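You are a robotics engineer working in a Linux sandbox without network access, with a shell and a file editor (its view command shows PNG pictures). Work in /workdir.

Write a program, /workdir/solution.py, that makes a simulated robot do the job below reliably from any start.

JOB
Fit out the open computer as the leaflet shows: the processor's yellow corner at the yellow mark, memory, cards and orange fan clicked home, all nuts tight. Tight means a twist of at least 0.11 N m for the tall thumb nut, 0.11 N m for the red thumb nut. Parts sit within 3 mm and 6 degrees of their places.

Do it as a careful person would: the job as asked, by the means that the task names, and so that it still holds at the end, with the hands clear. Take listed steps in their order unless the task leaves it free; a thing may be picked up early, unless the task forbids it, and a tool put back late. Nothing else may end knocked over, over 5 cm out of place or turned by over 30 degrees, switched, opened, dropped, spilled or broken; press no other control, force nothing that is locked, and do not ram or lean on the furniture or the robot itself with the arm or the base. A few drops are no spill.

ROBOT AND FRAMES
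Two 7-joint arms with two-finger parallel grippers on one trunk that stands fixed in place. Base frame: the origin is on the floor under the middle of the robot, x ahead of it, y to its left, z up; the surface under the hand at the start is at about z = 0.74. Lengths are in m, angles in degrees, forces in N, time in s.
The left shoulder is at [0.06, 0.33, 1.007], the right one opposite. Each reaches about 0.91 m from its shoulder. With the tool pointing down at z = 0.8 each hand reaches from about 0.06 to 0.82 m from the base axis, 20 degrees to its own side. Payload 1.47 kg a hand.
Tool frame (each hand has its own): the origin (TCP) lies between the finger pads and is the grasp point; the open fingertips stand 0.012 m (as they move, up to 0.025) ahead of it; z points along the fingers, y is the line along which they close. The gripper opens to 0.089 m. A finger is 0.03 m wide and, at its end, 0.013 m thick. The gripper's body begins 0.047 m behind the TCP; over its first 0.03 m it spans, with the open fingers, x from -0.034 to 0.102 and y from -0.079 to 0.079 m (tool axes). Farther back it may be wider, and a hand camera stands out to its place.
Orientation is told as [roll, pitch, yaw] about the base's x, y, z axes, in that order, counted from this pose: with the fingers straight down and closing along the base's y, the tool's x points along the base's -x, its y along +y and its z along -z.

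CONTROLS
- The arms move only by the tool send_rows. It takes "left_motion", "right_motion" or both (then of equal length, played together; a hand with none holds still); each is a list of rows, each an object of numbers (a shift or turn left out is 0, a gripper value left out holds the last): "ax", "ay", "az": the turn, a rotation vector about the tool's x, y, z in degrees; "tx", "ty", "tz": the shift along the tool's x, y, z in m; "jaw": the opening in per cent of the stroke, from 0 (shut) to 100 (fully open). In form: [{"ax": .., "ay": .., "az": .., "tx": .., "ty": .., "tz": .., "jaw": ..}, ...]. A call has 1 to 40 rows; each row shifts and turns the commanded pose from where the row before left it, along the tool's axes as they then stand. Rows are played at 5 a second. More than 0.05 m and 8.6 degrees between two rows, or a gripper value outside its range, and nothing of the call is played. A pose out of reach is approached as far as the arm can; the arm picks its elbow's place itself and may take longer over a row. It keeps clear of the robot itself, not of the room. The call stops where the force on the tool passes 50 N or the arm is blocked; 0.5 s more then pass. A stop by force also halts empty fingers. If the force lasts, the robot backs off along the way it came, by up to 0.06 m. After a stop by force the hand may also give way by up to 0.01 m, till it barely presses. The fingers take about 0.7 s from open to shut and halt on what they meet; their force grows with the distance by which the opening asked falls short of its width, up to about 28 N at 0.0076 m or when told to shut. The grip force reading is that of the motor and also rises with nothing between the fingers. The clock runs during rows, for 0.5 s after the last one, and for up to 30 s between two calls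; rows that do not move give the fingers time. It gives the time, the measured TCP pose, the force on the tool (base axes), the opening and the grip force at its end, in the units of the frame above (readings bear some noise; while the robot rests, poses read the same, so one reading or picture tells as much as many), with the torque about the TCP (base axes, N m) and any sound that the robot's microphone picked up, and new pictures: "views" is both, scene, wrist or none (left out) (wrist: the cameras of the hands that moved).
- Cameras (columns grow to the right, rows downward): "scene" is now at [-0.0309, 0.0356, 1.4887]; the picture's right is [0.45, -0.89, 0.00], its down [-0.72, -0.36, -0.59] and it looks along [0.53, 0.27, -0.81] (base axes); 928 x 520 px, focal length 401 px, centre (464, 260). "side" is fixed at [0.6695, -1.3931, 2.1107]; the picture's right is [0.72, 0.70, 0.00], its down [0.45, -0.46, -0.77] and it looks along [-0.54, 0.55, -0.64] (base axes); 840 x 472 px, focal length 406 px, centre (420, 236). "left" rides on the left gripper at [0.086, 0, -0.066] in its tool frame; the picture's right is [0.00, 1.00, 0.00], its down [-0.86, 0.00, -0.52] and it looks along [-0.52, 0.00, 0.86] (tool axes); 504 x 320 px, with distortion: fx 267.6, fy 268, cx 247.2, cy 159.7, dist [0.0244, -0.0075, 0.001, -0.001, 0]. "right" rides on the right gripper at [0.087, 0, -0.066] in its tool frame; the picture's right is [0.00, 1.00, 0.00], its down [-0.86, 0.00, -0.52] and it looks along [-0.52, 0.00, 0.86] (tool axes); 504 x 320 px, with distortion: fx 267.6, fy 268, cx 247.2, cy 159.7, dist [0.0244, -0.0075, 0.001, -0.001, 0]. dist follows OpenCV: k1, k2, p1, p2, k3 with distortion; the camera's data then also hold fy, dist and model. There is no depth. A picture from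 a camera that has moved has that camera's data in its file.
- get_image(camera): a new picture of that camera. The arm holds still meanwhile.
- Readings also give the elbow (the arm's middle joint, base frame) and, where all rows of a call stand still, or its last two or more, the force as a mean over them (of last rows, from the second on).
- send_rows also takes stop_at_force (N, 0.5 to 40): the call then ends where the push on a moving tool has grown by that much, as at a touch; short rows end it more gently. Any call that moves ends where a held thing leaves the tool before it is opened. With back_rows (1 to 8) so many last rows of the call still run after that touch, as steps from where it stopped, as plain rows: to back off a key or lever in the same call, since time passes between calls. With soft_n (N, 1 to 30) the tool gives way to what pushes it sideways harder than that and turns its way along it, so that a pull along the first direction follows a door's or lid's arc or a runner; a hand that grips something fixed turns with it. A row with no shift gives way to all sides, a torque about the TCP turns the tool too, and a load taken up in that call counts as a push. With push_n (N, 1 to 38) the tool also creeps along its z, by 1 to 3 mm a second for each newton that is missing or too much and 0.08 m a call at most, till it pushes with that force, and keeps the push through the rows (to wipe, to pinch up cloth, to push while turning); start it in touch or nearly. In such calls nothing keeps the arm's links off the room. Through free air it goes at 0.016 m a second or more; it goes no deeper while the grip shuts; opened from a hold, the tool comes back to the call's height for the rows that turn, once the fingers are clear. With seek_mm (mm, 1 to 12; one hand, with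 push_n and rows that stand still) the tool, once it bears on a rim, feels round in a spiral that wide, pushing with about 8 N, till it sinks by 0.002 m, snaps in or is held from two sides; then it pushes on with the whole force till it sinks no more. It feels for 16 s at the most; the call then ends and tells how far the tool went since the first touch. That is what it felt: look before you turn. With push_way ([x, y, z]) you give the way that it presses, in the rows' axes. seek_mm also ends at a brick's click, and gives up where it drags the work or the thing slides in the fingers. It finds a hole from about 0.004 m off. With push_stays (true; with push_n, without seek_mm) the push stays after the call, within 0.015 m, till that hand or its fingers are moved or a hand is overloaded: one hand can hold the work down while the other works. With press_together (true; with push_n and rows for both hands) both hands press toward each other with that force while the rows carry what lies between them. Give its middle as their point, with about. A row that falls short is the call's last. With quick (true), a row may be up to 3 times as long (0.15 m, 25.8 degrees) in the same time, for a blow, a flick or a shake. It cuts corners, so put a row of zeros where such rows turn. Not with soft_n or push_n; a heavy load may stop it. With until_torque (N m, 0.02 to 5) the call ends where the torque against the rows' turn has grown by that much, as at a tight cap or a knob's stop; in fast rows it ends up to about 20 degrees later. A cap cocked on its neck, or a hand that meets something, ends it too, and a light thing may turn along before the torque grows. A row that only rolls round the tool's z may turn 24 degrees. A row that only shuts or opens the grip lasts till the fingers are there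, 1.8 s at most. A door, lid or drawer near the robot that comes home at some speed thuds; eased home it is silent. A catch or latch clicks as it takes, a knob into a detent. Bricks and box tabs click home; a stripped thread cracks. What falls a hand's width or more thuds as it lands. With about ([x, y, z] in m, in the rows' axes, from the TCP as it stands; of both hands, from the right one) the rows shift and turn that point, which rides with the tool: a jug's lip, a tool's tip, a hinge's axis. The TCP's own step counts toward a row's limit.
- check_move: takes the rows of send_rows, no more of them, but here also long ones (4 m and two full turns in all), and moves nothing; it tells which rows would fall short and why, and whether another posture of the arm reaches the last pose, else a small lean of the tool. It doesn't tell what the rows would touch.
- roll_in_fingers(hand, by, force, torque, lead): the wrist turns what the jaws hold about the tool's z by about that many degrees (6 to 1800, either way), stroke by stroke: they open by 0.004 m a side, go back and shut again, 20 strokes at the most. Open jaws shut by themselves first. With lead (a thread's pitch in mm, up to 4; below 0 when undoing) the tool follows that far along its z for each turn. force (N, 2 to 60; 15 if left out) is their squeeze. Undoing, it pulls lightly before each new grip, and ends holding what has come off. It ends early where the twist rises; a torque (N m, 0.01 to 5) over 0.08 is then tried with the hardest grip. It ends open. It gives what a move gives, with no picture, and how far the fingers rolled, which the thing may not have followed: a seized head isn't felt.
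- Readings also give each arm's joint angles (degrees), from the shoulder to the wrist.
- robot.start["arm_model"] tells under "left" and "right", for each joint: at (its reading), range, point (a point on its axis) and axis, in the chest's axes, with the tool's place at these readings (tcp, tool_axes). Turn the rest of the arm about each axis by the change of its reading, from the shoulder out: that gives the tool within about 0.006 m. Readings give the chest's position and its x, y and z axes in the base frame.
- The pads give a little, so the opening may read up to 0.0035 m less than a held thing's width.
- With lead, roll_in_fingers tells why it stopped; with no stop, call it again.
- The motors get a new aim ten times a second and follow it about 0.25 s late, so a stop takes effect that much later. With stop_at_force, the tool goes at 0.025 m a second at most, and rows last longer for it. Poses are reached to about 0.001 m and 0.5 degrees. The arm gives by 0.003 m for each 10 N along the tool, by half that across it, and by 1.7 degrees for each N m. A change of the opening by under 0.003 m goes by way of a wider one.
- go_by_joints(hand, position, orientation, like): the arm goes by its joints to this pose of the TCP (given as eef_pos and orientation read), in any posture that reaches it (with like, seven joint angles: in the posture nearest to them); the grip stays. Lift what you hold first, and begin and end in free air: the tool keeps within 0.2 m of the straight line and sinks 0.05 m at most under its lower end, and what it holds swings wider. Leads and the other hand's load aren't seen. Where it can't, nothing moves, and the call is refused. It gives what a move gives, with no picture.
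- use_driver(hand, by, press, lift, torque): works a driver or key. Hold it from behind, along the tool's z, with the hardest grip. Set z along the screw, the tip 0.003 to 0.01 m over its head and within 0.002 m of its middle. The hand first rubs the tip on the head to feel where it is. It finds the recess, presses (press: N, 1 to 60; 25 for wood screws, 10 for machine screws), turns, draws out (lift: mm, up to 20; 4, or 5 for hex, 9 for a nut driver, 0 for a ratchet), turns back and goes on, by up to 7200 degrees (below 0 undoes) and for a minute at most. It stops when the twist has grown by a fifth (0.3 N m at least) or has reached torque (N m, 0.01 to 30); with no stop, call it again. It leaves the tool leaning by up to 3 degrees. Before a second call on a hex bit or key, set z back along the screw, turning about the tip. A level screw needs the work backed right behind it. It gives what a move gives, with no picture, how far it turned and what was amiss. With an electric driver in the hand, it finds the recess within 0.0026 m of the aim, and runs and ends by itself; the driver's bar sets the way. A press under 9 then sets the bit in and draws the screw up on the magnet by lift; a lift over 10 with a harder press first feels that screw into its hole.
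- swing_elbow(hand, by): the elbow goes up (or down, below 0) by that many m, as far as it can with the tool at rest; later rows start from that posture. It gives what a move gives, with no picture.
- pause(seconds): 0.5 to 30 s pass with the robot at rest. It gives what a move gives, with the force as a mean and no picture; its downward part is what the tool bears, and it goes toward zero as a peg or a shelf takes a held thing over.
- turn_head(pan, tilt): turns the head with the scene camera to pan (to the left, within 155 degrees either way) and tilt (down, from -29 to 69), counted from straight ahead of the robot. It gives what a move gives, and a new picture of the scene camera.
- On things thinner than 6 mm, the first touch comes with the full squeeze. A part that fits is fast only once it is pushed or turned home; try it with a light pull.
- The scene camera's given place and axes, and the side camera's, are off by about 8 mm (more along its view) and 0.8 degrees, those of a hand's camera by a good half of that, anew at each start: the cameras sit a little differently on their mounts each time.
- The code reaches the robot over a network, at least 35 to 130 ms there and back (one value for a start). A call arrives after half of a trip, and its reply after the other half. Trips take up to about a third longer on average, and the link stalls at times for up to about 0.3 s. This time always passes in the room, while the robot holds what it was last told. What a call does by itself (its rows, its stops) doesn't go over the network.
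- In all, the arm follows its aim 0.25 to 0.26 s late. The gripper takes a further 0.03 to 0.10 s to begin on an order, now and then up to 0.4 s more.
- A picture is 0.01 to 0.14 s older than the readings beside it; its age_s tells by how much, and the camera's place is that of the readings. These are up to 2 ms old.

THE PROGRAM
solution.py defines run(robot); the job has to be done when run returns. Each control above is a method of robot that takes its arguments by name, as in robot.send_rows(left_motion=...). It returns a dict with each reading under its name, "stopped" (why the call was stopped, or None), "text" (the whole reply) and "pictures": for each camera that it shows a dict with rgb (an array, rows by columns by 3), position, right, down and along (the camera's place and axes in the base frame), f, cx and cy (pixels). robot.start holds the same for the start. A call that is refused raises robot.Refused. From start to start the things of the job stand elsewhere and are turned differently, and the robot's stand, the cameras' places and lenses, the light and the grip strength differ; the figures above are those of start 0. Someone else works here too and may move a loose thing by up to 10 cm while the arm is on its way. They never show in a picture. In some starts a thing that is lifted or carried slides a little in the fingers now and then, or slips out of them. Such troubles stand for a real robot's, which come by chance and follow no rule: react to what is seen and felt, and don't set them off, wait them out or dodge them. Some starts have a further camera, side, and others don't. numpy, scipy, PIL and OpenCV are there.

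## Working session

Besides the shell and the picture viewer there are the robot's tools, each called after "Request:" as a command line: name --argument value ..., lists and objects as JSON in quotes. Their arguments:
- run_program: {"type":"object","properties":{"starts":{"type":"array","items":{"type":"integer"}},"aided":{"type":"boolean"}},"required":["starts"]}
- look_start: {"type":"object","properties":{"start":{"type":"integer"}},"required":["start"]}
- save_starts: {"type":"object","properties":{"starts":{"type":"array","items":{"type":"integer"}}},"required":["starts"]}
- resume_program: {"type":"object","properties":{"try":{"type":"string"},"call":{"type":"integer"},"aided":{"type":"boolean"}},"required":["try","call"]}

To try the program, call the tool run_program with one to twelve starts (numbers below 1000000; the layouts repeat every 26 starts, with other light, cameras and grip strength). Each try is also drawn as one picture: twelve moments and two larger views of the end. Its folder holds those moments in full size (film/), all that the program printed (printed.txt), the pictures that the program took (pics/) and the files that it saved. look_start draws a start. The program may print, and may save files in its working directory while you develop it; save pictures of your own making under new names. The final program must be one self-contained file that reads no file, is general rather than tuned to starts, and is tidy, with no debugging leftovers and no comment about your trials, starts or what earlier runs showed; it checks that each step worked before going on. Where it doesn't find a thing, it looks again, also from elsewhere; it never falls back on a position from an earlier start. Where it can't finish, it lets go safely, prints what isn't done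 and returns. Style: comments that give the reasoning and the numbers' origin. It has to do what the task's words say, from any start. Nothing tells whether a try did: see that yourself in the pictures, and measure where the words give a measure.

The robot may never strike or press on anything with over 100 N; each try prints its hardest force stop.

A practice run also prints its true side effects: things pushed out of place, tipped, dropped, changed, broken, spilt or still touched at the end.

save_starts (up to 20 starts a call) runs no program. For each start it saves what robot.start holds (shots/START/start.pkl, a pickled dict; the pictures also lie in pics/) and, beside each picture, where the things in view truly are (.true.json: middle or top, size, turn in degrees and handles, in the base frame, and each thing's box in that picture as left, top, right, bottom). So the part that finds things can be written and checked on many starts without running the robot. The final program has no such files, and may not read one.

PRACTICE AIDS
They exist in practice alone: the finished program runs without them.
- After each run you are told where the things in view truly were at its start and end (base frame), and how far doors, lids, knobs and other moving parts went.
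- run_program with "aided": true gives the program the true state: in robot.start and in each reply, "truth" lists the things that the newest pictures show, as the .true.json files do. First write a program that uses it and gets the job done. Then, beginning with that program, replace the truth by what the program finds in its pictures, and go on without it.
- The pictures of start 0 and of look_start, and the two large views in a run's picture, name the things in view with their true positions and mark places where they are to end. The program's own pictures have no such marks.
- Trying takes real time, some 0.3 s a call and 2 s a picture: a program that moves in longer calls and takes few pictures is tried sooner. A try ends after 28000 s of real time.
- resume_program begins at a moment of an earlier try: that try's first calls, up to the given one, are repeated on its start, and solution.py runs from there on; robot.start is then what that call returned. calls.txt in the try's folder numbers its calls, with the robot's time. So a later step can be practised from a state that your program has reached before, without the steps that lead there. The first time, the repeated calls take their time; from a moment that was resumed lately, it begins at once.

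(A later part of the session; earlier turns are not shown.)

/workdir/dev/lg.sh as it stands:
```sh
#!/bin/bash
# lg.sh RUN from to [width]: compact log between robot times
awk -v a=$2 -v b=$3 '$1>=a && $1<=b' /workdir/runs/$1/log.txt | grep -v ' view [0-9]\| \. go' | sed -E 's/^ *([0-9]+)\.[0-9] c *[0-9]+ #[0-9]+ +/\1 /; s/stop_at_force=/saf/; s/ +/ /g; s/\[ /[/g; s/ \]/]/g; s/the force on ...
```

Request:
run_program --starts '[415,416,417,418,419,421,425,426,427,433,436,440]' --aided true

```text
start 415: the program ran to its end; ended at 2357 s after 1059 calls; force stops 0; side effects: none; picture: runs/033_start415/film.png
truly, at the start (base frame, m): open computer case middle [0.475, 0.289, 0.787], turned -90.0 degrees; processor middle [0.762, -0.061, 0.742], turned -62.0 degrees; heat sink middle [0.535, 0.048, 0.757], turned -8.0 degrees; disk drive middle [0.573, 0.582, 0.787], turned -89.0 degrees; disk drive middle [0.615, 0.582, 0.787], turned -89.0 degrees; disk drive middle [0.657, 0.582, 0.787], turned -89.0 degrees; clamp bar middle [0.345, 0.625, 0.745], turned -94.0 degrees; case fan middle [0.407, 0.075, 0.77], turned 51.0 degrees; case fan middle [0.38, 0.022, 0.77], turned -90.0 degrees; power supply middle [0.393, -0.042, 0.781], turned -173.0 degrees; tall thumb nut middle [0.731, 0.145, 0.763], turned 36.0 degrees; tall thumb nut middle [0.64, 0.062, 0.773], turned -115.0 degrees; orange fan middle [0.569, -0.094, 0.749], turned -33.0 degrees; memory stick middle [0.405, 0.58, 0.768], turned 1.0 degrees; memory stick middle [0.447, 0.58, 0.768], turned 1.0 degrees; graphics card middle [0.525, 0.589, 0.784], turned -89.0 degrees
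truly, at the end (base frame, m): open computer case middle [0.475, 0.289, 0.787], turned -90.0 degrees; heat sink middle [0.535, 0.048, 0.757], turned -8.0 degrees; disk drive middle [0.573, 0.582, 0.787], turned -89.0 degrees; disk drive middle [0.615, 0.582, 0.787], turned -89.0 degrees; disk drive middle [0.657, 0.582, 0.787], turned -89.0 degrees; clamp bar middle [0.345, 0.625, 0.745], turned -94.0 degrees; case fan middle [0.407, 0.075, 0.77], turned 51.0 degrees; case fan middle [0.38, 0.022, 0.77], turned -90.0 degrees; power supply middle [0.393, -0.042, 0.781], turned -173.0 degrees; tall thumb nut middle [0.731, 0.145, 0.763], turned 36.0 degrees; tall thumb nut middle [0.64, 0.062, 0.773], turned -115.0 degrees; orange fan middle [0.569, -0.094, 0.749], turned -33.0 degrees; memory stick middle [0.405, 0.58, 0.768], turned 1.0 degrees; memory stick middle [0.447, 0.58, 0.768], turned 1.0 degrees; graphics card middle [0.525, 0.589, 0.784], turned -89.0 degrees; network card middle [0.482, 0.593, 0.784], turned -88.0 degrees
t 2357 cpu 970 views 497 proc:L30 v30 proc:L0 i0 [245 processor slipped out of fingers] [329 processor is nowhere to be seen] [440 processor is nowhere to be seen] [834 processor is nowhere to be seen] [1208 processor is nowhere to be seen] [1344 processor is nowhere to be seen] [1468 processor is nowhere to be seen] [1584 processor is nowhere to be seen] [1701 processor is nowhere to be seen] [1958 processor is nowhere to be seen] [2210 processor is nowhere to be seen] [2326 processor is nowhere to be seen] [2326 processor, heat sink, tall thumb nut, tall thumb nut, orange]

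start 416: the program ran to its end; ended at 1834 s after 699 calls; force stops 0; side effects: pc drive1 is still touched; picture: runs/033_start416/film.png
truly, at the start (base frame, m): open computer case middle [0.466, 0.351, 0.787], turned -88.0 degrees; processor middle [0.58, -0.043, 0.754], turned 142.0 degrees; heat sink middle [0.534, 0.127, 0.757], turned -2.0 degrees; disk drive middle [0.556, 0.63, 0.787], turned -90.0 degrees; disk drive middle [0.598, 0.63, 0.787], turned -90.0 degrees; disk drive middle [0.64, 0.629, 0.787], turned -90.0 degrees; clamp bar middle [0.326, 0.658, 0.745], turned -90.0 degrees; case fan middle [0.421, 0.118, 0.77], turned -3.0 degrees; case fan middle [0.338, 0.039, 0.77], turned 56.0 degrees; power supply middle [0.446, -0.008, 0.781], turned 91.0 degrees; tall thumb nut middle [0.645, 0.259, 0.763], turned 115.0 degrees; tall thumb nut middle [0.609, 0.07, 0.763], turned 130.0 degrees; orange fan middle [0.554, 0.005, 0.749], turned -106.0 degrees; memory stick middle [0.388, 0.631, 0.768], turned 0.0 degrees; memory stick middle [0.43, 0.631, 0.768], turned 0.0 degrees; graphics card middle [0.508, 0.638, 0.784], turned -91.0 degrees
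truly, at the end (base frame, m): open computer case middle [0.466, 0.351, 0.787], turned -88.0 degrees; heat sink middle [0.471, 0.431, 0.777], turned -88.0 degrees; disk drive middle [0.541, 0.267, 0.778], turned -102.0 degrees; disk drive middle [0.539, 0.258, 0.894], turned -87.0 degrees; disk drive middle [0.641, 0.629, 0.787], turned -90.0 degrees; clamp bar middle [0.326, 0.658, 0.745], turned -90.0 degrees; case fan middle [0.379, 0.225, 0.777], turned 92.0 degrees; case fan middle [0.455, 0.229, 0.777], turned -88.0 degrees; power supply middle [0.446, -0.008, 0.781], turned 91.0 degrees; tall thumb nut middle [0.469, 0.481, 0.79], turned 61.0 degrees; tall thumb nut middle [0.473, 0.381, 0.79], turned -38.0 degrees; orange fan middle [0.471, 0.432, 0.8], turned 2.0 degrees; memory stick middle [0.474, 0.352, 0.771], turned -88.0 degrees; memory stick middle [0.475, 0.328, 0.771], turned 92.0 degrees; graphics card middle [0.388, 0.436, 0.786], turned -88.0 degrees; network card middle [0.342, 0.47, 0.786], turned -88.0 degrees
t 1834 cpu 328 views 202 proc:L20 v60 proc:L0 i0 press heat:L0 i0 tall:L0 i0 s tall:L0 i0 s s s oran:L0 i0 memo:L0 i0 memo:L15 i15 netw:L4 >R62 i45 grap:L0 i0 case:L0 i0 case:L0 i0 [1228 fingers caught on something as they left case fan] disk:L0 i0 [1260 disk drive slipped out of fingers] disk:L0 i0 [1324 disk drive did not go in] held? i0 [1382 disk drive did not go in] held? i0 [1439 disk drive did not go in] held? i0 [1476 disk drive met something above its place] held? i0 [1507 disk drive met something above its place] held? i1 [1581 disk drive did not go in] held? i0 [1629 disk drive did not go in] held? >R45 [1666 disk drive stands otherwise than it did] held? i1 [1714 disk drive did not go in] held? i0 [1769 disk drive did not go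 in] held? i0 [1830 disk drive did not go in] [1834 disk drive, disk drive, disk drive, clamp bar, red thumb nut]

start 417: the program ran to its end; ended at 3179 s after 1254 calls; force stops 0; side effects: none; picture: runs/033_start417/film.png
truly, at the start (base frame, m): open computer case middle [0.526, 0.3, 0.787], turned -92.0 degrees; processor middle [0.678, -0.01, 0.748], turned 95.0 degrees; heat sink middle [0.553, 0.072, 0.757], turned 12.0 degrees; disk drive middle [0.608, 0.58, 0.787], turned -91.0 degrees; disk drive middle [0.65, 0.579, 0.787], turned -91.0 degrees; disk drive middle [0.692, 0.578, 0.787], turned -91.0 degrees; clamp bar middle [0.383, 0.603, 0.745], turned -90.0 degrees; case fan middle [0.412, 0.088, 0.77], turned -72.0 degrees; case fan middle [0.426, -0.021, 0.77], turned -74.0 degrees; power supply middle [0.527, -0.096, 0.781], turned 98.0 degrees; tall thumb nut middle [0.664, 0.092, 0.763], turned 115.0 degrees; tall thumb nut middle [0.666, 0.041, 0.763], turned 26.0 degrees; orange fan middle [0.612, -0.05, 0.749], turned -94.0 degrees; memory stick middle [0.44, 0.584, 0.768], turned -1.0 degrees; memory stick middle [0.482, 0.583, 0.768], turned -1.0 degrees; graphics card middle [0.582, 0.707, 0.748], turned 180.0 degrees
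truly, at the end (base frame, m): open computer case middle [0.526, 0.3, 0.787], turned -92.0 degrees; processor middle [0.538, 0.379, 0.757], turned -92.0 degrees; heat sink middle [0.537, 0.38, 0.777], turned 88.0 degrees; disk drive middle [0.592, 0.203, 0.782], turned -92.0 degrees; disk drive middle [0.569, 0.204, 0.782], turned 88.0 degrees; disk drive middle [0.737, 0.592, 0.787], turned -93.0 degrees; clamp bar middle [0.383, 0.603, 0.745], turned -90.0 degrees; case fan middle [0.506, 0.179, 0.777], turned -92.0 degrees; case fan middle [0.43, 0.182, 0.777], turned 88.0 degrees; power supply middle [0.527, -0.096, 0.781], turned 98.0 degrees; tall thumb nut middle [0.535, 0.33, 0.79], turned -27.0 degrees; tall thumb nut middle [0.539, 0.43, 0.79], turned 64.0 degrees; orange fan middle [0.537, 0.381, 0.8], turned -2.0 degrees; memory stick middle [0.534, 0.301, 0.771], turned -92.0 degrees; memory stick middle [0.533, 0.277, 0.771], turned -92.0 degrees; graphics card middle [0.455, 0.39, 0.786], turned -92.0 degrees
t 3179 cpu 966 views 499 proc:L11 [185 fingers met something before they were round processor] proc:L6 v15 proc:L0 i0 press heat:L0 i0 tall:L0 i0 s tall:L0 i0 s s s oran:L0 i0 memo:L0 [933 memory stick slipped out of fingers] memo:L2 i0 memo:L15 [1020 memory stick slipped out of fingers] memo:L8 i15 netw:L11 [1135 fingers did not shut on network card as they should] netw:L20 >R41 i45 grap:L0 >R50 i30 case:L0 i0 case:L0 i0 disk:L0 i0 [1529 disk drive met something above its place] held? i0 [1554 disk drive met something above its place] held? i0 disk:L30 [1646 fingers did not shut on disk drive as they should] [1756 disk drive is nowhere to be seen] disk:L15 i15 [1923 disk drive is nowhere to be seen] [2041 disk drive is nowhere to be seen] [2160 disk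 drive is nowhere to be seen] [2281 disk drive is nowhere to be seen] [2398 disk drive is nowhere to be seen] [2516 disk drive is nowhere to be seen] [2639 disk driv

start 418: the program ran to its end; ended at 2019 s after 722 calls; force stops 0; side effects: none; picture: runs/033_start418/film.png
truly, at the start (base frame, m): open computer case middle [0.57, 0.279, 0.787], turned -90.0 degrees; processor middle [0.657, -0.027, 0.761], turned 115.0 degrees; heat sink middle [0.623, 0.063, 0.757], turned -4.0 degrees; disk drive middle [0.672, 0.597, 0.787], turned -85.0 degrees; disk drive middle [0.713, 0.6, 0.787], turned -85.0 degrees; disk drive middle [0.755, 0.604, 0.787], turned -85.0 degrees; clamp bar middle [0.435, 0.585, 0.745], turned 96.0 degrees; case fan middle [0.442, 0.06, 0.77], turned 24.0 degrees; case fan middle [0.52, 0.026, 0.77], turned -6.0 degrees; power supply middle [0.461, -0.07, 0.781], turned 96.0 degrees; tall thumb nut middle [0.748, 0.131, 0.773], turned 35.0 degrees; tall thumb nut middle [0.877, -0.01, 0.763], turned 26.0 degrees; orange fan middle [0.63, -0.031, 0.749], turned -137.0 degrees; memory stick middle [0.504, 0.584, 0.768], turned 5.0 degrees; memory stick middle [0.546, 0.587, 0.768], turned 5.0 degrees; graphics card middle [0.622, 0.601, 0.784], turned -85.0 degrees
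truly, at the end (base frame, m): open computer case middle [0.57, 0.279, 0.787], turned -90.0 degrees; processor middle [0.577, 0.359, 0.757], turned -90.0 degrees; heat sink middle [0.577, 0.36, 0.777], turned -89.0 degrees; disk drive middle [0.641, 0.184, 0.782], turned -90.0 degrees; disk drive middle [0.616, 0.184, 0.782], turned 90.0 degrees; disk drive middle [0.664, 0.184, 0.782], turned 90.0 degrees; clamp bar middle [0.641, 0.213, 0.822], turned 0.0 degrees; case fan middle [0.478, 0.157, 0.777], turned -90.0 degrees; case fan middle [0.554, 0.157, 0.777], turned -89.0 degrees; power supply middle [0.671, 0.36, 0.788], turned -89.0 degrees; tall thumb nut middle [0.577, 0.309, 0.79], turned 3.0 degrees; tall thumb nut middle [0.577, 0.409, 0.79], turned -24.0 degrees; orange fan middle [0.577, 0.36, 0.8], turned -90.0 degrees; memory stick middle [0.578, 0.28, 0.771], turned 91.0 degrees; memory stick middle [0.578, 0.256, 0.771], turned 90.0 degrees; graphics card middle [0.495, 0.366, 0.786], turned -90.0 degrees
t 2019 cpu 329 views 229 proc:L3 i0 press heat:L0 i0 tall:L15 v15 tall:L0 i0 s tall:L45 v45 tall:L0 i0 s s s oran:L0 i0 memo:L0 [939 memory stick slipped out of fingers] memo:L0 i0 memo:L15 i15 netw:L0 i0 grap:L0 i0 case:L0 i0 case:L0 i0 [1218 fingers caught on something as they left case fan] disk:L0 i0 disk:L0 i0 disk:L44 i45 clam:L0 i0 red :R15 v15 [1455 red thumb nut slipped out of fingers] red :L0 i0 s red :L45 v45 red :L0 i0 s s s powe:L0 i0 [2016 All parts are in their places and all nuts are tight.]

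start 419: the program ran to its end; ended at 2328 s after 812 calls; force stops 1, the hardest at 50 N; side effects: none; picture: runs/033_start419/film.png
truly, at the start (base frame, m): open computer case middle [0.481, 0.249, 0.787], turned -88.0 degrees; processor middle [0.675, -0.15, 0.742], turned -42.0 degrees; heat sink middle [0.568, 0.026, 0.757], turned -10.0 degrees; disk drive middle [0.572, 0.548, 0.787], turned -89.0 degrees; disk drive middle [0.614, 0.549, 0.787], turned -89.0 degrees; disk drive middle [0.656, 0.55, 0.787], turned -89.0 degrees; clamp bar middle [0.353, 0.573, 0.745], turned -94.0 degrees; case fan middle [0.33, 0.029, 0.77], turned 112.0 degrees; case fan middle [0.424, 0.006, 0.77], turned -148.0 degrees; power supply middle [0.414, -0.156, 0.781], turned -134.0 degrees; tall thumb nut middle [0.655, 0.214, 0.763], turned -16.0 degrees; tall thumb nut middle [0.709, -0.01, 0.773], turned -97.0 degrees; orange fan middle [0.539, -0.093, 0.749], turned 157.0 degrees; memory stick middle [0.404, 0.544, 0.768], turned 1.0 degrees; memory stick middle [0.446, 0.545, 0.768], turned 1.0 degrees; graphics card middle [0.523, 0.554, 0.784], turned -89.0 degrees
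truly, at the end (base frame, m): open computer case middle [0.481, 0.249, 0.787], turned -88.0 degrees; heat sink middle [0.486, 0.329, 0.777], turned 92.0 degrees; disk drive middle [0.555, 0.157, 0.782], turned -88.0 degrees; disk drive middle [0.531, 0.157, 0.782], turned -88.0 degrees; disk drive middle [0.579, 0.158, 0.782], turned -88.0 degrees; clamp bar middle [0.553, 0.185, 0.822], turned 2.0 degrees; case fan middle [0.47, 0.127, 0.777], turned 92.0 degrees; case fan middle [0.394, 0.123, 0.777], turned 93.0 degrees; power supply middle [0.579, 0.334, 0.788], turned 93.0 degrees; tall thumb nut middle [0.488, 0.28, 0.79], turned -28.0 degrees; tall thumb nut middle [0.484, 0.38, 0.79], turned -9.0 degrees; orange fan middle [0.486, 0.329, 0.8], turned 92.0 degrees; memory stick middle [0.489, 0.251, 0.771], turned 92.0 degrees; memory stick middle [0.49, 0.227, 0.771], turned 92.0 degrees; graphics card middle [0.403, 0.334, 0.786], turned -88.0 degrees; network card middle [0.357, 0.368, 0.786], turned -87.0 degrees
t 2328 cpu 355 views 267 proc:R15 v15 proc:L0 [248 processor slipped out of fingers] proc:L0 [301 processor slipped out of fingers] proc:L0 i0 press heat:L0 i0 tall:L0 i0 s tall:L15 v15 tall:L0 i0 s s s oran:L0 i0 [1090 orange fan slipped out of fingers] oran:L0 i0 memo:L0 i0 memo:L15 [1229 memory stick slipped out of fingers] memo:L15 i15 press press netw:L0 i0 grap:L0 i0 case:L0 i0 case:L0 i0 disk:L0 i0 disk:L0 i0 disk:L0 i0 clam:L0 i0 red :L0 i0 s red :L5 v16 red :L0 i0 s s s powe:L0 i0 [2322 All parts are in their places and all nuts are tight.]

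start 421: the program ran to its end; ended at 1343 s after 506 calls; force stops 0; side effects: none; picture: runs/033_start421/film.png
truly, at the start (base frame, m): open computer case middle [0.425, 0.289, 0.787], turned -90.0 degrees; processor middle [0.65, -0.079, 0.749], turned -162.0 degrees; heat sink middle [0.446, -0.007, 0.757], turned 0.0 degrees; disk drive middle [0.525, 0.623, 0.787], turned -89.0 degrees; disk drive middle [0.567, 0.624, 0.787], turned -89.0 degrees; disk drive middle [0.609, 0.625, 0.787], turned -89.0 degrees; clamp bar middle [0.283, 0.571, 0.745], turned -92.0 degrees; case fan middle [0.284, 0.025, 0.77], turned -8.0 degrees; case fan middle [0.371, 0.091, 0.77], turned 100.0 degrees; power supply middle [0.376, -0.073, 0.781], turned -1.0 degrees; tall thumb nut middle [0.495, 0.091, 0.763], turned -96.0 degrees; tall thumb nut middle [0.709, 0.138, 0.763], turned -37.0 degrees; orange fan middle [0.523, -0.098, 0.749], turned 120.0 degrees; memory stick middle [0.357, 0.619, 0.768], turned 1.0 degrees; memory stick middle [0.399, 0.62, 0.768], turned 1.0 degrees; graphics card middle [0.476, 0.629, 0.784], turned -89.0 degrees
truly, at the end (base frame, m): open computer case middle [0.425, 0.289, 0.787], turned -90.0 degrees; heat sink middle [0.433, 0.369, 0.777], turned -90.0 degrees; disk drive middle [0.524, 0.623, 0.787], turned -89.0 degrees; disk drive middle [0.566, 0.624, 0.787], turned -89.0 degrees; disk drive middle [0.608, 0.625, 0.787], turned -89.0 degrees; clamp bar middle [0.283, 0.571, 0.745], turned -92.0 degrees; case fan middle [0.284, 0.025, 0.77], turned -8.0 degrees; case fan middle [0.371, 0.091, 0.77], turned 100.0 degrees; power supply middle [0.376, -0.073, 0.781], turned -1.0 degrees;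 tall thumb nut middle [0.433, 0.32, 0.79], turned -20.0 degrees; orange fan middle [0.433, 0.369, 0.8], turned 90.0 degrees; memory stick middle [0.433, 0.291, 0.771], turned -90.0 degrees; memory stick middle [0.433, 0.267, 0.771], turned 90.0 degrees; graphics card middle [0.475, 0.629, 0.784], turned -89.0 degrees; network card middle [0.43, 0.708, 0.751], turned 91.0 degrees; red thumb nut middle [0.674, 0.062, 0.75], turned 39.0 degrees
t 1342 cpu 313 views 180 proc:L15 [175 processor stands otherwise than it did] proc:R8 v15 proc:L0 i0 press heat:L0 i0 tall:L0 i0 s tall:L0 i0 s s s oran:L0 i0 memo:L0 i0 memo:L15 i15 drag [1036 there is no way to grip network card] drag drag [1104 there is no way to grip network card] drag [1116 there is no way to grip network card] drag [1126 there is no way to grip network card] drag [1136 there is no way to grip network card] drag drag drag [1277 there is no way to grip network card] drag [1286 there is no way to grip network card] drag [1296 there is no way to grip network card] drag [1306 there is no way to grip network card] drag [1316 there is no way to grip network card] drag [1327 there is no way to grip network card] drag [1336 there is no way to grip network card] [1336 network card, graphics card, case fan, case fan, disk drive,]

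start 425: the program ran to its end; ended at 1933 s after 679 calls; force stops 0; side effects: none; picture: runs/033_start425/film.png
truly, at the start (base frame, m): open computer case middle [0.514, 0.287, 0.787], turned -84.0 degrees; processor middle [0.655, -0.022, 0.742], turned -168.0 degrees; heat sink middle [0.592, 0.045, 0.757], turned -3.0 degrees; disk drive middle [0.62, 0.585, 0.787], turned -93.0 degrees; disk drive middle [0.662, 0.583, 0.787], turned -93.0 degrees; disk drive middle [0.704, 0.581, 0.787], turned -93.0 degrees; clamp bar middle [0.389, 0.628, 0.745], turned -101.0 degrees; case fan middle [0.457, 0.076, 0.77], turned -98.0 degrees; case fan middle [0.412, 0.022, 0.77], turned -87.0 degrees; power supply middle [0.446, -0.075, 0.781], turned 146.0 degrees; tall thumb nut middle [0.714, 0.067, 0.763], turned -153.0 degrees; tall thumb nut middle [0.807, 0.046, 0.773], turned -159.0 degrees; orange fan middle [0.602, -0.045, 0.749], turned -61.0 degrees; memory stick middle [0.453, 0.594, 0.768], turned -3.0 degrees; memory stick middle [0.495, 0.592, 0.768], turned -3.0 degrees; graphics card middle [0.572, 0.595, 0.784], turned -93.0 degrees
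truly, at the end (base frame, m): open computer case middle [0.514, 0.287, 0.787], turned -84.0 degrees; heat sink middle [0.513, 0.368, 0.777], turned 96.0 degrees; disk drive middle [0.594, 0.2, 0.782], turned 96.0 degrees; disk drive middle [0.569, 0.197, 0.782], turned 96.0 degrees; disk drive middle [0.617, 0.202, 0.782], turned -84.0 degrees; clamp bar middle [0.591, 0.227, 0.822], turned 6.0 degrees; case fan middle [0.511, 0.165, 0.777], turned -84.0 degrees; case fan middle [0.434, 0.157, 0.777], turned 96.0 degrees; power supply middle [0.607, 0.377, 0.788], turned -84.0 degrees; tall thumb nut middle [0.519, 0.318, 0.79], turned -97.0 degrees; tall thumb nut middle [0.509, 0.417, 0.79], turned -35.0 degrees; orange fan middle [0.513, 0.368, 0.8], turned -174.0 degrees; memory stick middle [0.522, 0.289, 0.771], turned -84.0 degrees; memory stick middle [0.524, 0.265, 0.771], turned 96.0 degrees; graphics card middle [0.431, 0.367, 0.786], turned -84.0 degrees; network card middle [0.383, 0.399, 0.786], turned -84.0 degrees
t 1933 cpu 325 views 221 proc:L0 i0 press heat:L0 i0 tall:L0 i0 s tall:L30 v30 tall:L0 i0 s s s oran:L0 i0 memo:L0 i0 memo:L15 i15 netw:L0 i0 grap:L1 i0 case:L0 i0 case:L0 i0 disk:L0 i0 disk:L0 i0 disk:L15 i15 clam:L0 i0 red :L30 v30 red :L0 i0 s red :L30 v30 red :L0 i0 s s s powe:L0 i0 [1927 All parts are in their places and all nuts are tight.]

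start 426: the program ran to its end; ended at 2396 s after 823 calls; force stops 0; side effects: none; picture: runs/033_start426/film.png
truly, at the start (base frame, m): open computer case middle [0.434, 0.297, 0.787], turned -90.0 degrees; processor middle [0.651, -0.064, 0.748], turned 180.0 degrees; heat sink middle [0.735, 0.009, 0.757], turned 2.0 degrees; disk drive middle [0.515, 0.567, 0.787], turned -91.0 degrees; disk drive middle [0.558, 0.567, 0.787], turned -91.0 degrees; disk drive middle [0.599, 0.566, 0.787], turned -91.0 degrees; clamp bar middle [0.28, 0.548, 0.745], turned -83.0 degrees; case fan middle [0.456, 0.069, 0.77], turned 139.0 degrees; case fan middle [0.341, 0.033, 0.77], turned -113.0 degrees; power supply middle [0.355, -0.04, 0.781], turned -8.0 degrees; tall thumb nut middle [0.615, 0.12, 0.773], turned -90.0 degrees; tall thumb nut middle [0.543, 0.029, 0.763], turned -175.0 degrees; orange fan middle [0.507, -0.037, 0.749], turned -99.0 degrees; memory stick middle [0.347, 0.569, 0.768], turned -1.0 degrees; memory stick middle [0.389, 0.569, 0.768], turned -1.0 degrees; graphics card middle [0.503, 0.663, 0.755], turned 1.0 degrees
truly, at the end (base frame, m): open computer case middle [0.434, 0.297, 0.787], turned -90.0 degrees; processor middle [0.443, 0.377, 0.757], turned -90.0 degrees; heat sink middle [0.442, 0.377, 0.777], turned -90.0 degrees; disk drive middle [0.503, 0.202, 0.782], turned 90.0 degrees; disk drive middle [0.479, 0.202, 0.782], turned 90.0 degrees; disk drive middle [0.527, 0.202, 0.782], turned 90.0 degrees; clamp bar middle [0.503, 0.23, 0.822], turned 179.0 degrees; case fan middle [0.34, 0.176, 0.777], turned -90.0 degrees; case fan middle [0.417, 0.176, 0.777], turned -90.0 degrees; power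 supply middle [0.536, 0.377, 0.788], turned -90.0 degrees; tall thumb nut middle [0.443, 0.427, 0.79], turned -31.0 degrees; tall thumb nut middle [0.442, 0.327, 0.79], turned 158.0 degrees; orange fan middle [0.442, 0.377, 0.8], turned -1.0 degrees; memory stick middle [0.442, 0.298, 0.771], turned -90.0 degrees; memory stick middle [0.441, 0.274, 0.771], turned 89.0 degrees; graphics card middle [0.36, 0.385, 0.786], turned -90.0 degrees
t 2396 cpu 402 views 263 proc:L15 [184 processor stands otherwise than it did] proc:R1 v15 proc:L0 i0 press heat:L15 i15 tall:L0 i0 s tall:L0 [622 tall thumb nut slipped out of fingers] red :L0 v0 tall:L30 [728 fingers met something before they were round tall thumb nut] tall:L30 v60 tall:L0 [818 tall thumb nut slipped out of fingers] tall:L0 i0 s s s oran:L0 i0 memo:L0 [1212 memory stick slipped out of fingers] memo:L0 i0 memo:L15 [1294 memory stick slipped out of fingers] memo:L15 i15 netw:L4 >R55 i30 grap:L61 >R55 i15 case:L0 i0 case:L0 i0 [1693 fingers caught on something as they left case fan] disk:L0 i0 disk:L1 i0 disk:L1 i0 clam:L0 i0 red :L0 i0 s red :L0 i0 s s s powe:L0 i0 [2390 All parts are in their places and all nuts are tight.]

start 427: the program ran to its end; ended at 2013 s after 695 calls; force stops 0; side effects: none; picture: runs/033_start427/film.png
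truly, at the start (base frame, m): open computer case middle [0.474, 0.33, 0.787], turned -92.0 degrees; processor middle [0.735, -0.045, 0.742], turned -155.0 degrees; heat sink middle [0.531, 0.113, 0.757], turned 2.0 degrees; disk drive middle [0.569, 0.607, 0.787], turned -91.0 degrees; disk drive middle [0.611, 0.607, 0.787], turned -91.0 degrees; disk drive middle [0.653, 0.606, 0.787], turned -91.0 degrees; clamp bar middle [0.43, 0.773, 0.745], turned 107.0 degrees; case fan middle [0.366, 0.117, 0.77], turned -87.0 degrees; case fan middle [0.391, 0.035, 0.77], turned -71.0 degrees; power supply middle [0.49, -0.018, 0.781], turned 89.0 degrees; tall thumb nut middle [0.772, 0.115, 0.763], turned 23.0 degrees; tall thumb nut middle [0.728, 0.178, 0.763], turned -135.0 degrees; orange fan middle [0.571, 0.008, 0.749], turned -92.0 degrees; memory stick middle [0.401, 0.61, 0.768], turned -1.0 degrees; memory stick middle [0.443, 0.609, 0.768], turned -1.0 degrees; graphics card middle [0.52, 0.616, 0.784], turned -91.0 degrees
truly, at the end (base frame, m): open computer case middle [0.474, 0.329, 0.787], turned -92.0 degrees; processor middle [0.485, 0.409, 0.757], turned -92.0 degrees; heat sink middle [0.485, 0.41, 0.777], turned -92.0 degrees; disk drive middle [0.517, 0.233, 0.782], turned 88.0 degrees; disk drive middle [0.541, 0.233, 0.782], turned -92.0 degrees; disk drive middle [0.564, 0.231, 0.782], turned 88.0 degrees; clamp bar middle [0.542, 0.26, 0.822], turned 178.0 degrees; case fan middle [0.454, 0.209, 0.777], turned 88.0 degrees; case fan middle [0.378, 0.211, 0.777], turned 88.0 degrees; power supply middle [0.578, 0.407, 0.788], turned 88.0 degrees; tall thumb nut middle [0.486, 0.46, 0.79], turned -140.0 degrees; tall thumb nut middle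 [0.483, 0.36, 0.79], turned -168.0 degrees; orange fan middle [0.485, 0.41, 0.8], turned -2.0 degrees; memory stick middle [0.482, 0.331, 0.771], turned 88.0 degrees; memory stick middle [0.481, 0.307, 0.771], turned 88.0 degrees; graphics card middle [0.402, 0.42, 0.786], turned -92.0 degrees
t 2013 cpu 333 views 228 proc:L30 v30 proc:L0 i0 press heat:L0 [316 heat sink is not where it was] heat:L15 i15 tall:L0 i0 s tall:L15 v15 tall:L0 i0 s s s oran:L0 i0 memo:L0 i0 memo:L15 i15 netw:L0 i0 grap:L0 i0 case:L0 i0 case:L0 i0 disk:L0 i0 disk:L0 i0 disk:L1 i0 clam:L0 i0 red :L0 i0 s red :L15 v15 red :L0 i0 s s s powe:L0 i0 [2008 All parts are in their places and all nuts are tight.]

start 433: the program ran to its end; ended at 2167 s after 753 calls; force stops 0; side effects: none; picture: runs/033_start433/film.png
truly, at the start (base frame, m): open computer case middle [0.57, 0.284, 0.787], turned -91.0 degrees; processor middle [0.721, -0.071, 0.748], turned 160.0 degrees; heat sink middle [0.607, 0.052, 0.757], turned -16.0 degrees; disk drive middle [0.669, 0.58, 0.787], turned -89.0 degrees; disk drive middle [0.711, 0.581, 0.787], turned -89.0 degrees; disk drive middle [0.753, 0.581, 0.787], turned -89.0 degrees; clamp bar middle [0.434, 0.544, 0.745], turned 96.0 degrees; case fan middle [0.48, 0.071, 0.77], turned -97.0 degrees; case fan middle [0.483, 0.024, 0.77], turned -91.0 degrees; power supply middle [0.5, -0.084, 0.781], turned -100.0 degrees; tall thumb nut middle [0.76, 0.209, 0.763], turned -42.0 degrees; tall thumb nut middle [0.706, 0.025, 0.763], turned 49.0 degrees; orange fan middle [0.648, -0.054, 0.749], turned -111.0 degrees; memory stick middle [0.501, 0.579, 0.768], turned 1.0 degrees; memory stick middle [0.543, 0.579, 0.768],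 turned 1.0 degrees; graphics card middle [0.673, 0.721, 0.748], turned 151.0 degrees
truly, at the end (base frame, m): open computer case middle [0.57, 0.284, 0.787], turned -91.0 degrees; heat sink middle [0.58, 0.365, 0.777], turned 89.0 degrees; disk drive middle [0.639, 0.189, 0.782], turned 89.0 degrees; disk drive middle [0.615, 0.188, 0.782], turned 89.0 degrees; disk drive middle [0.663, 0.187, 0.782], turned 89.0 degrees; clamp bar middle [0.639, 0.216, 0.822], turned -1.0 degrees; case fan middle [0.552, 0.162, 0.777], turned -91.0 degrees; case fan middle [0.476, 0.164, 0.777], turned -91.0 degrees; power supply middle [0.673, 0.363, 0.788], turned 89.0 degrees; tall thumb nut middle [0.578, 0.314, 0.79], turned -39.0 degrees; tall thumb nut middle [0.58, 0.414, 0.79], turned 179.0 degrees; orange fan middle [0.58, 0.365, 0.8], turned 89.0 degrees; memory stick middle [0.578, 0.285, 0.771], turned 89.0 degrees; memory stick middle [0.578, 0.261, 0.771], turned 89.0 degrees; graphics card middle [0.497, 0.373, 0.786], turned -91.0 degrees; network card middle [0.454, 0.41, 0.786], turned -91.0 degrees
truly, parts that move: kitchen scale tare button slides from 0 (shut) to 2 (open) mm: -0 at the start, -0 to -0 on the way, -0 at the end
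t 2167 cpu 378 views 236 proc:L16 [164 processor stands otherwise than it did] proc:R11 v0 [213 processor slipped out of fingers] proc:L0 i0 press heat:L0 i0 tall:L0 i0 s tall:L15 v15 tall:L0 i0 s s s oran:L0 i0 memo:L0 i0 memo:L15 i15 netw:L1 >R49 i45 grap:L0 >R46 i45 case:L0 i0 case:L0 i0 disk:L0 i0 disk:L0 i0 disk:L30 i30 clam:L0 i0 red :L15 v15 red :L0 i0 s red :R45 v45 red :L0 i0 s s s powe:L0 i0 [2164 All parts are in their places and all nuts are tight.]

start 436: the program ran to its end; ended at 2154 s after 771 calls; force stops 0; side effects: none; picture: runs/033_start436/film.png
truly, at the start (base frame, m): open computer case middle [0.462, 0.256, 0.787], turned -92.0 degrees; processor middle [0.668, -0.133, 0.752], turned 2.0 degrees; heat sink middle [0.505, 0.019, 0.757], turned 2.0 degrees; disk drive middle [0.573, 0.534, 0.787], turned -87.0 degrees; disk drive middle [0.615, 0.536, 0.787], turned -87.0 degrees; disk drive middle [0.657, 0.538, 0.787], turned -87.0 degrees; clamp bar middle [0.341, 0.579, 0.745], turned -81.0 degrees; case fan middle [0.383, 0.039, 0.77], turned -83.0 degrees; case fan middle [0.367, -0.03, 0.77], turned -25.0 degrees; power supply middle [0.411, -0.147, 0.781], turned 10.0 degrees; tall thumb nut middle [0.644, 0.103, 0.763], turned 63.0 degrees; tall thumb nut middle [0.755, -0.01, 0.763], turned -30.0 degrees; orange fan middle [0.553, -0.07, 0.749], turned 79.0 degrees; memory stick middle [0.406, 0.525, 0.768], turned 3.0 degrees; memory stick middle [0.448, 0.527, 0.768], turned 3.0 degrees; graphics card middle [0.524, 0.539, 0.784], turned -87.0 degrees
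truly, at the end (base frame, m): open computer case middle [0.463, 0.256, 0.787], turned -92.0 degrees; heat sink middle [0.473, 0.336, 0.777], turned 88.0 degrees; disk drive middle [0.53, 0.159, 0.782], turned -92.0 degrees; disk drive middle [0.505, 0.159, 0.782], turned -92.0 degrees; disk drive middle [0.553, 0.157, 0.782], turned -92.0 degrees; clamp bar middle [0.53, 0.186, 0.822], turned -2.0 degrees; case fan middle [0.443, 0.135, 0.777], turned -92.0 degrees; case fan middle [0.367, 0.137, 0.777], turned -92.0 degrees; power supply middle [0.567, 0.333, 0.788], turned 88.0 degrees; tall thumb nut middle [0.472, 0.286, 0.79], turned 164.0 degrees; tall thumb nut middle [0.475, 0.386, 0.79], turned -60.0 degrees; orange fan middle [0.473, 0.336, 0.8], turned -2.0 degrees; memory stick middle [0.471, 0.257, 0.771], turned 88.0 degrees; memory stick middle [0.47, 0.233, 0.771], turned 88.0 degrees; graphics card middle [0.391, 0.346, 0.786], turned -92.0 degrees; network card middle [0.348, 0.384, 0.786], turned -92.0 degrees
t 2154 cpu 367 views 246 drag [171 there is no way to grip processor] drag [179 there is no way to grip processor] proc:R1 v30 proc:L0 [262 fingers did not shut on processor as they should] proc:R0 v0 proc:L0 i0 press heat:L0 i0 tall:L0 i0 s tall:L15 v15 tall:L0 i0 s s s oran:L0 i0 [1024 orange fan slipped out of fingers] oran:L0 i0 memo:L0 i0 memo:L15 i15 [1155 memory stick slipped out of fingers] press netw:L0 i0 grap:L0 i0 case:L0 i0 case:L0 i0 disk:L0 i0 disk:L0 i0 disk:L0 i0 clam:L0 i0 red :L30 v30 red :L0 i0 s red :R45 v45 red :L0 i0 s s s powe:L0 i0 [2148 All parts are in their places and all nuts are tight.]

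start 440: the program ran to its end; ended at 2013 s after 690 calls; force stops 0; side effects: none; picture: runs/033_start440/film.png
truly, at the start (base frame, m): open computer case middle [0.406, 0.33, 0.787], turned -90.0 degrees; processor middle [0.71, 0.017, 0.742], turned 26.0 degrees; heat sink middle [0.469, 0.115, 0.757], turned -3.0 degrees; disk drive middle [0.515, 0.655, 0.787], turned -82.0 degrees; disk drive middle [0.557, 0.66, 0.787], turned -82.0 degrees; disk drive middle [0.598, 0.666, 0.787], turned -82.0 degrees; clamp bar middle [0.281, 0.611, 0.745], turned -93.0 degrees; case fan middle [0.342, 0.114, 0.77], turned -89.0 degrees; case fan middle [0.345, 0.059, 0.77], turned -83.0 degrees; power supply middle [0.388, -0.049, 0.781], turned 133.0 degrees; tall thumb nut middle [0.6, 0.235, 0.763], turned 113.0 degrees; tall thumb nut middle [0.664, 0.093, 0.773], turned -94.0 degrees; orange fan middle [0.514, 0.01, 0.749], turned -85.0 degrees; memory stick middle [0.349, 0.631, 0.768], turned 8.0 degrees; memory stick middle [0.39, 0.637, 0.768], turned 8.0 degrees; graphics card middle [0.519, 0.75, 0.757], turned -150.0 degrees
truly, at the end (base frame, m): open computer case middle [0.406, 0.33, 0.787], turned -90.0 degrees; processor middle [0.415, 0.41, 0.757], turned -90.0 degrees; heat sink middle [0.414, 0.41, 0.777], turned -90.0 degrees; disk drive middle [0.476, 0.236, 0.782], turned 90.0 degrees; disk drive middle [0.452, 0.235, 0.782], turned -90.0 degrees; disk drive middle [0.5, 0.235, 0.782], turned 90.0 degrees; clamp bar middle [0.476, 0.264, 0.822], turned 0.0 degrees; case fan middle [0.39, 0.209, 0.777], turned 90.0 degrees; case fan middle [0.314, 0.209, 0.777], turned 90.0 degrees; power supply middle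 [0.508, 0.412, 0.788], turned 90.0 degrees; tall thumb nut middle [0.414, 0.361, 0.79], turned 62.0 degrees; tall thumb nut middle [0.415, 0.461, 0.79], turned 44.0 degrees; orange fan middle [0.414, 0.41, 0.8], turned 180.0 degrees; memory stick middle [0.414, 0.332, 0.771], turned 90.0 degrees; memory stick middle [0.414, 0.308, 0.771], turned 90.0 degrees; graphics card middle [0.332, 0.418, 0.786], turned -90.0 degrees
t 2013 cpu 355 views 223 proc:L15 v15 proc:L0 i0 [255 processor slipped out of fingers] press heat:L0 i0 tall:L0 i0 s tall:L0 i0 s s s oran:L0 i0 memo:L0 i0 memo:L15 i15 netw:L15 i15 grap:L28 >R41 i30 case:L0 i0 case:L0 i0 disk:L0 i0 disk:L0 i0 disk:L2 i0 clam:L0 i0 [1369 clamp bar slipped out of fingers] clam:L21 >R46 i0 red :L0 i0 s red :L0 [1704 red thumb nut slipped out of fingers] red :L0 i0 s s s powe:L0 i0 [2010 All parts are in their places and all nuts are tight.]
```

```bash
cd /workdir; cat dev/ls.sh; dev/ls.sh 415 225 335 190 033 | cut -c1-200 | head -70
```

```text
#!/bin/bash
# ls.sh START t0 t1 [width] [run]: terse log
/workdir/dev/lg.sh ${5:-022}_start$1 $2 $3 400 | grep -av "locate case\|RECOVER\| identify \| INSPECT\| held \[" | sed -E 's/ moved \[[^]]*\] \[[^]]*\]//; s/ dt[0-9.]+//; s/STOP stopped in row ([0-9]+) \((left|right) hand\):?/row\1/; s/the (left|right) tool went since the first touch/went/; s/^([0-9]+) \. se /\1 /; s/ \[0\. 0\. 0\.\]//; s/([0-9])\.[0-9]?([] ])/\1\2/g; s/-0([] ])/0\1/g' | cut -c1-${4:-150}
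226 locate processor [38] met 91 85 85 85 of 215 err [0 0 0] yaw -0/0 tilt 0/0
230 l 8 [0 0 75] saf4 -> [441 717 811] [0 0 0] F [0 0 0] w54 
230 locate processor [38, 39] met 92 88 88 89 of 272 err [0 0 0] yaw -0/0 tilt 0/0
235 l 21 [0 0 52] saf4 -> [442 718 762] [0 0 0] F [0 0 0] w54 row21 touch
237 l 7 [0] push_n=3 -> [442 718 766] [0 0 0] F [0 0 4] w32 
243 l 13 [0 0 -124] saf16 -> [443 718 887] [0 0 0] F [0 0 0] w32 
243 I0
244 PRINT processor: the processor slipped out of the fingers
256 search processor like 0.76 met 0.09 gap 0 err [-146 -176 0] yaw 99/-180 tilt 122/104 BAD
256 search processor like 0.88 met 0.08 gap -7 err [-162 -216 -11] yaw 126/-180 tilt 90/104 BAD
256 search processor like 1.02 met 0.41 gap 1 err [-142 -171 2] yaw 69/-180 tilt 116/104 BAD
256 search processor like 0.83 met 0.12 gap 3 err [-146 -177 0] yaw 1/-180 tilt 121/104 BAD
328 search processor like 0.87 met 0.15 gap -2 err [-136 -184 1] yaw 169/-180 tilt 120/104 BAD
328 search processor like -0.04 met 0.23 gap -7 err [-163 -255 -7] yaw -90/-180 tilt 90/104 BAD
328 search processor like 0.63 met 0.25 gap -13 err [6 -169 -11] yaw 174/-180 tilt 93/104 BAD
328 search processor like -0.32 met 0.00 gap 23 err [403 -761 -3] yaw -26/-180 tilt 81/104 BAD
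328 search processor like -0.14 met 0.26 gap -7 err [-164 -239 -9] yaw 32/-180 tilt 100/104 BAD
328 search processor like 0.91 met 0.08 gap -9 err [-144 -190 -4] yaw -1/-180 tilt 121/104 BAD
328 search processor like 0.89 met 0.36 gap -5 err [2 -10 -1] yaw 85/-180 tilt 104/104 BAD
328 search processor like 0.00 met 0.00 gap -4 err [22 -559 -21] yaw -97/-180 tilt 0/104 BAD
328 search processor like 0.97 met 0.26 gap -12 err [-149 -189 -7] yaw -87/-180 tilt 120/104 BAD
328 search processor like 0.99 met 0.00 gap -13 err [10 -4 -9] yaw 114/-180 tilt 95/104 BAD
328 PRINT processor: the processor is nowhere to be seen
```

```bash
cd /workdir && cat dev/rp.py; ls runs/033_start415 runs/033_start415/film
```

```text
"""offline replay of recorded tries"""
import sys; sys.path.insert(0,'/workdir/dev')
from fake import *
import glob
def events(run):
    d=f'/workdir/runs/{run}'; out=[]
    for name in sorted(glob.glob(d+'/rec*.pkl'),key=lambda n:(len(n),n)):
        f=open(name,'rb')
        while True:
            try: out.append(pickle.load(f))
            except (EOFError,pickle.UnpicklingError): break
    return out
class Try:
    def __init__(s,run):
        s.ev=events(run); s.raw={e[1]:e[2] for e in s.ev if e[0]=='view'}
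        s.r=Fake(); s.w=Worker(s.r); s.b=s.w.bench; s.eyes=s.w.eyes; s.H=s.r.hands={h.name:h for h in s.b.hands}; s.cache={}
    def find(s,kind): return [e for e in s.ev if e[0]==kind]
    def restore(s,st):
        b=s.b; b.things=[]
        for n,T,h,seat,sure,last in st['things']:
            m=MODELS[n] if n!='table' else Model('table',[box(CLOTH,st['x'],st['y'],(TABLE-25,TABLE))],1,loose=False)
            t=Thing(m,T); t.seat,t.sure,t.last=seat,sure,last; t.hand=h and s.H[h]; b.things.append(t)
        b.case,b.rack,b.leaflet=(next(t for t in b.things if t.model is m) for m in (CASE,RACK,LEAFLET))
        b.x=None; b.things.pop(0); b.set_table(np.array([st['x'],st['y']]))
        b.left.readings.update(st['readings'])
        for n,h in s.H.items():
            h.mount[:]=st['mounts'][n]; h.gain[:]=st['gains'][n]; h.aim,h.grip,h.nominal=st['hands'][n]; h.mount[:]=MOUNT@inverse(h.nominal)@h.mount; h.load=next((t for t in b.things if t.hand is h),None)
            s.r.cmd[n]=h.aim; s.r.q[n]=h.joints; s.r.w[n]=h.width
        s.cache={}
        for t,ids in zip(b.things,st.get('tviews',[])): t.views=s.views(ids)
        return s
    def view(s,i):
        if i not in s.cache:
            d=s.raw[i]; v=View.__new__(View); v.hand=s.H[d['hand']]; v.tools={s.H[k]:T.copy() for k,T in d['tools'].items()}; v.grippers=Solids(*d['grippers']); v.tools[v.hand]=v.tools[v.hand]@v.hand.nominal@inverse(MOUNT)
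            v.mount,v.gain,v.focal,v.centre=v.hand.mount,v.hand.gain,d['focal'],d['centre']; v.rgb=cv2.imdecode(d['png'],1); v.size=np.array(v.rgb.shape[1::-1]); v.truth=d['truth']; v.shift=np.zeros(3); v.id=i; s.cache[i]=v
        return s.cache[i]
    def views(s,ids): return [s.view(i) for i in ids]
    def of(s,m): return [t for t in s.b.things if t.model is m]
    def show(s,ids,thing=None,pad=20,scale=3,cols=3,edges=True,out='/workdir/tmp/a.png'):
        sheet(s.crops(ids,thing,pad,scale,edges),cols,out,1,ids)
    def crops(s,ids,thing=None,pad=20,scale=3,edges=True):
        return [overlay(v,s.b.known,scale=scale,crop=thing and crop_of(v,thing,pad),edges=edges) for v in s.views(ids)]
def why(t,thing,home=None):
    """which test rejects the grips"""
    b=t.b; plan=Plan(b,thing.model,dict(STEPS)[thing.model] if home is None else home); g=plan.grips
    tools=thing.T@g['T']; tilt=angle(tools[:,:3,2],-Z)
    print(thing.model.name,'at',thing.T[:3,3],'grips',len(g),'finite onward',np.isfinite(plan.onward).sum(1),'finite inserts',np.isfinite(plan.inserts).sum(1),'min',plan.inserts.min(1))
    ok=np.flatnonzero(tilt<65); ex=np.array([np.maximum(h.arm.excess(tools)[0],h.arm.excess(shifted(tools,35*Z))[0]) for h in b.hands])
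    others=[('room%d'%i,b.room[i:i+1]) for i in range(len(b.room))]+[(o.model.name,o.model.solids.at(o.T)) for o in b.known if o is not thing and not o.hand]
    rows=[]
    for k in ok:
        gs=[(gaps(tools[k:k+1],g['width'][k],s)[0],n) for n,s in others]; rows.append((tilt[k],ex[:,k],min(gs),plan.onward[:,k],g['width'][k]))
    for r in sorted(rows,key=lambda r:r[0]+max(r[1].min(),0)+10*max(-r[2][0],0))[:8]: print('  tilt %.0f'%r[0],'excess',r[1].round(),'gap %.1f'%r[2][0],r[2][1],'onward',r[3].round(1),'w',r[4])
    return plan
runs/033_start415:
calls.txt
film
film.png
log.txt
pics
printed.txt
rec.pkl
rec1.pkl
rec2.pkl
rec3.pkl
solution.py

runs/033_start415/film:
00_0s.png
01_40s.png
02_142s.png
03_215s.png
04_305s.png
05_524s.png
06_747s.png
07_1178s.png
08_1382s.png
09_1617s.png
10_2064s.png
11_2357s.png
```

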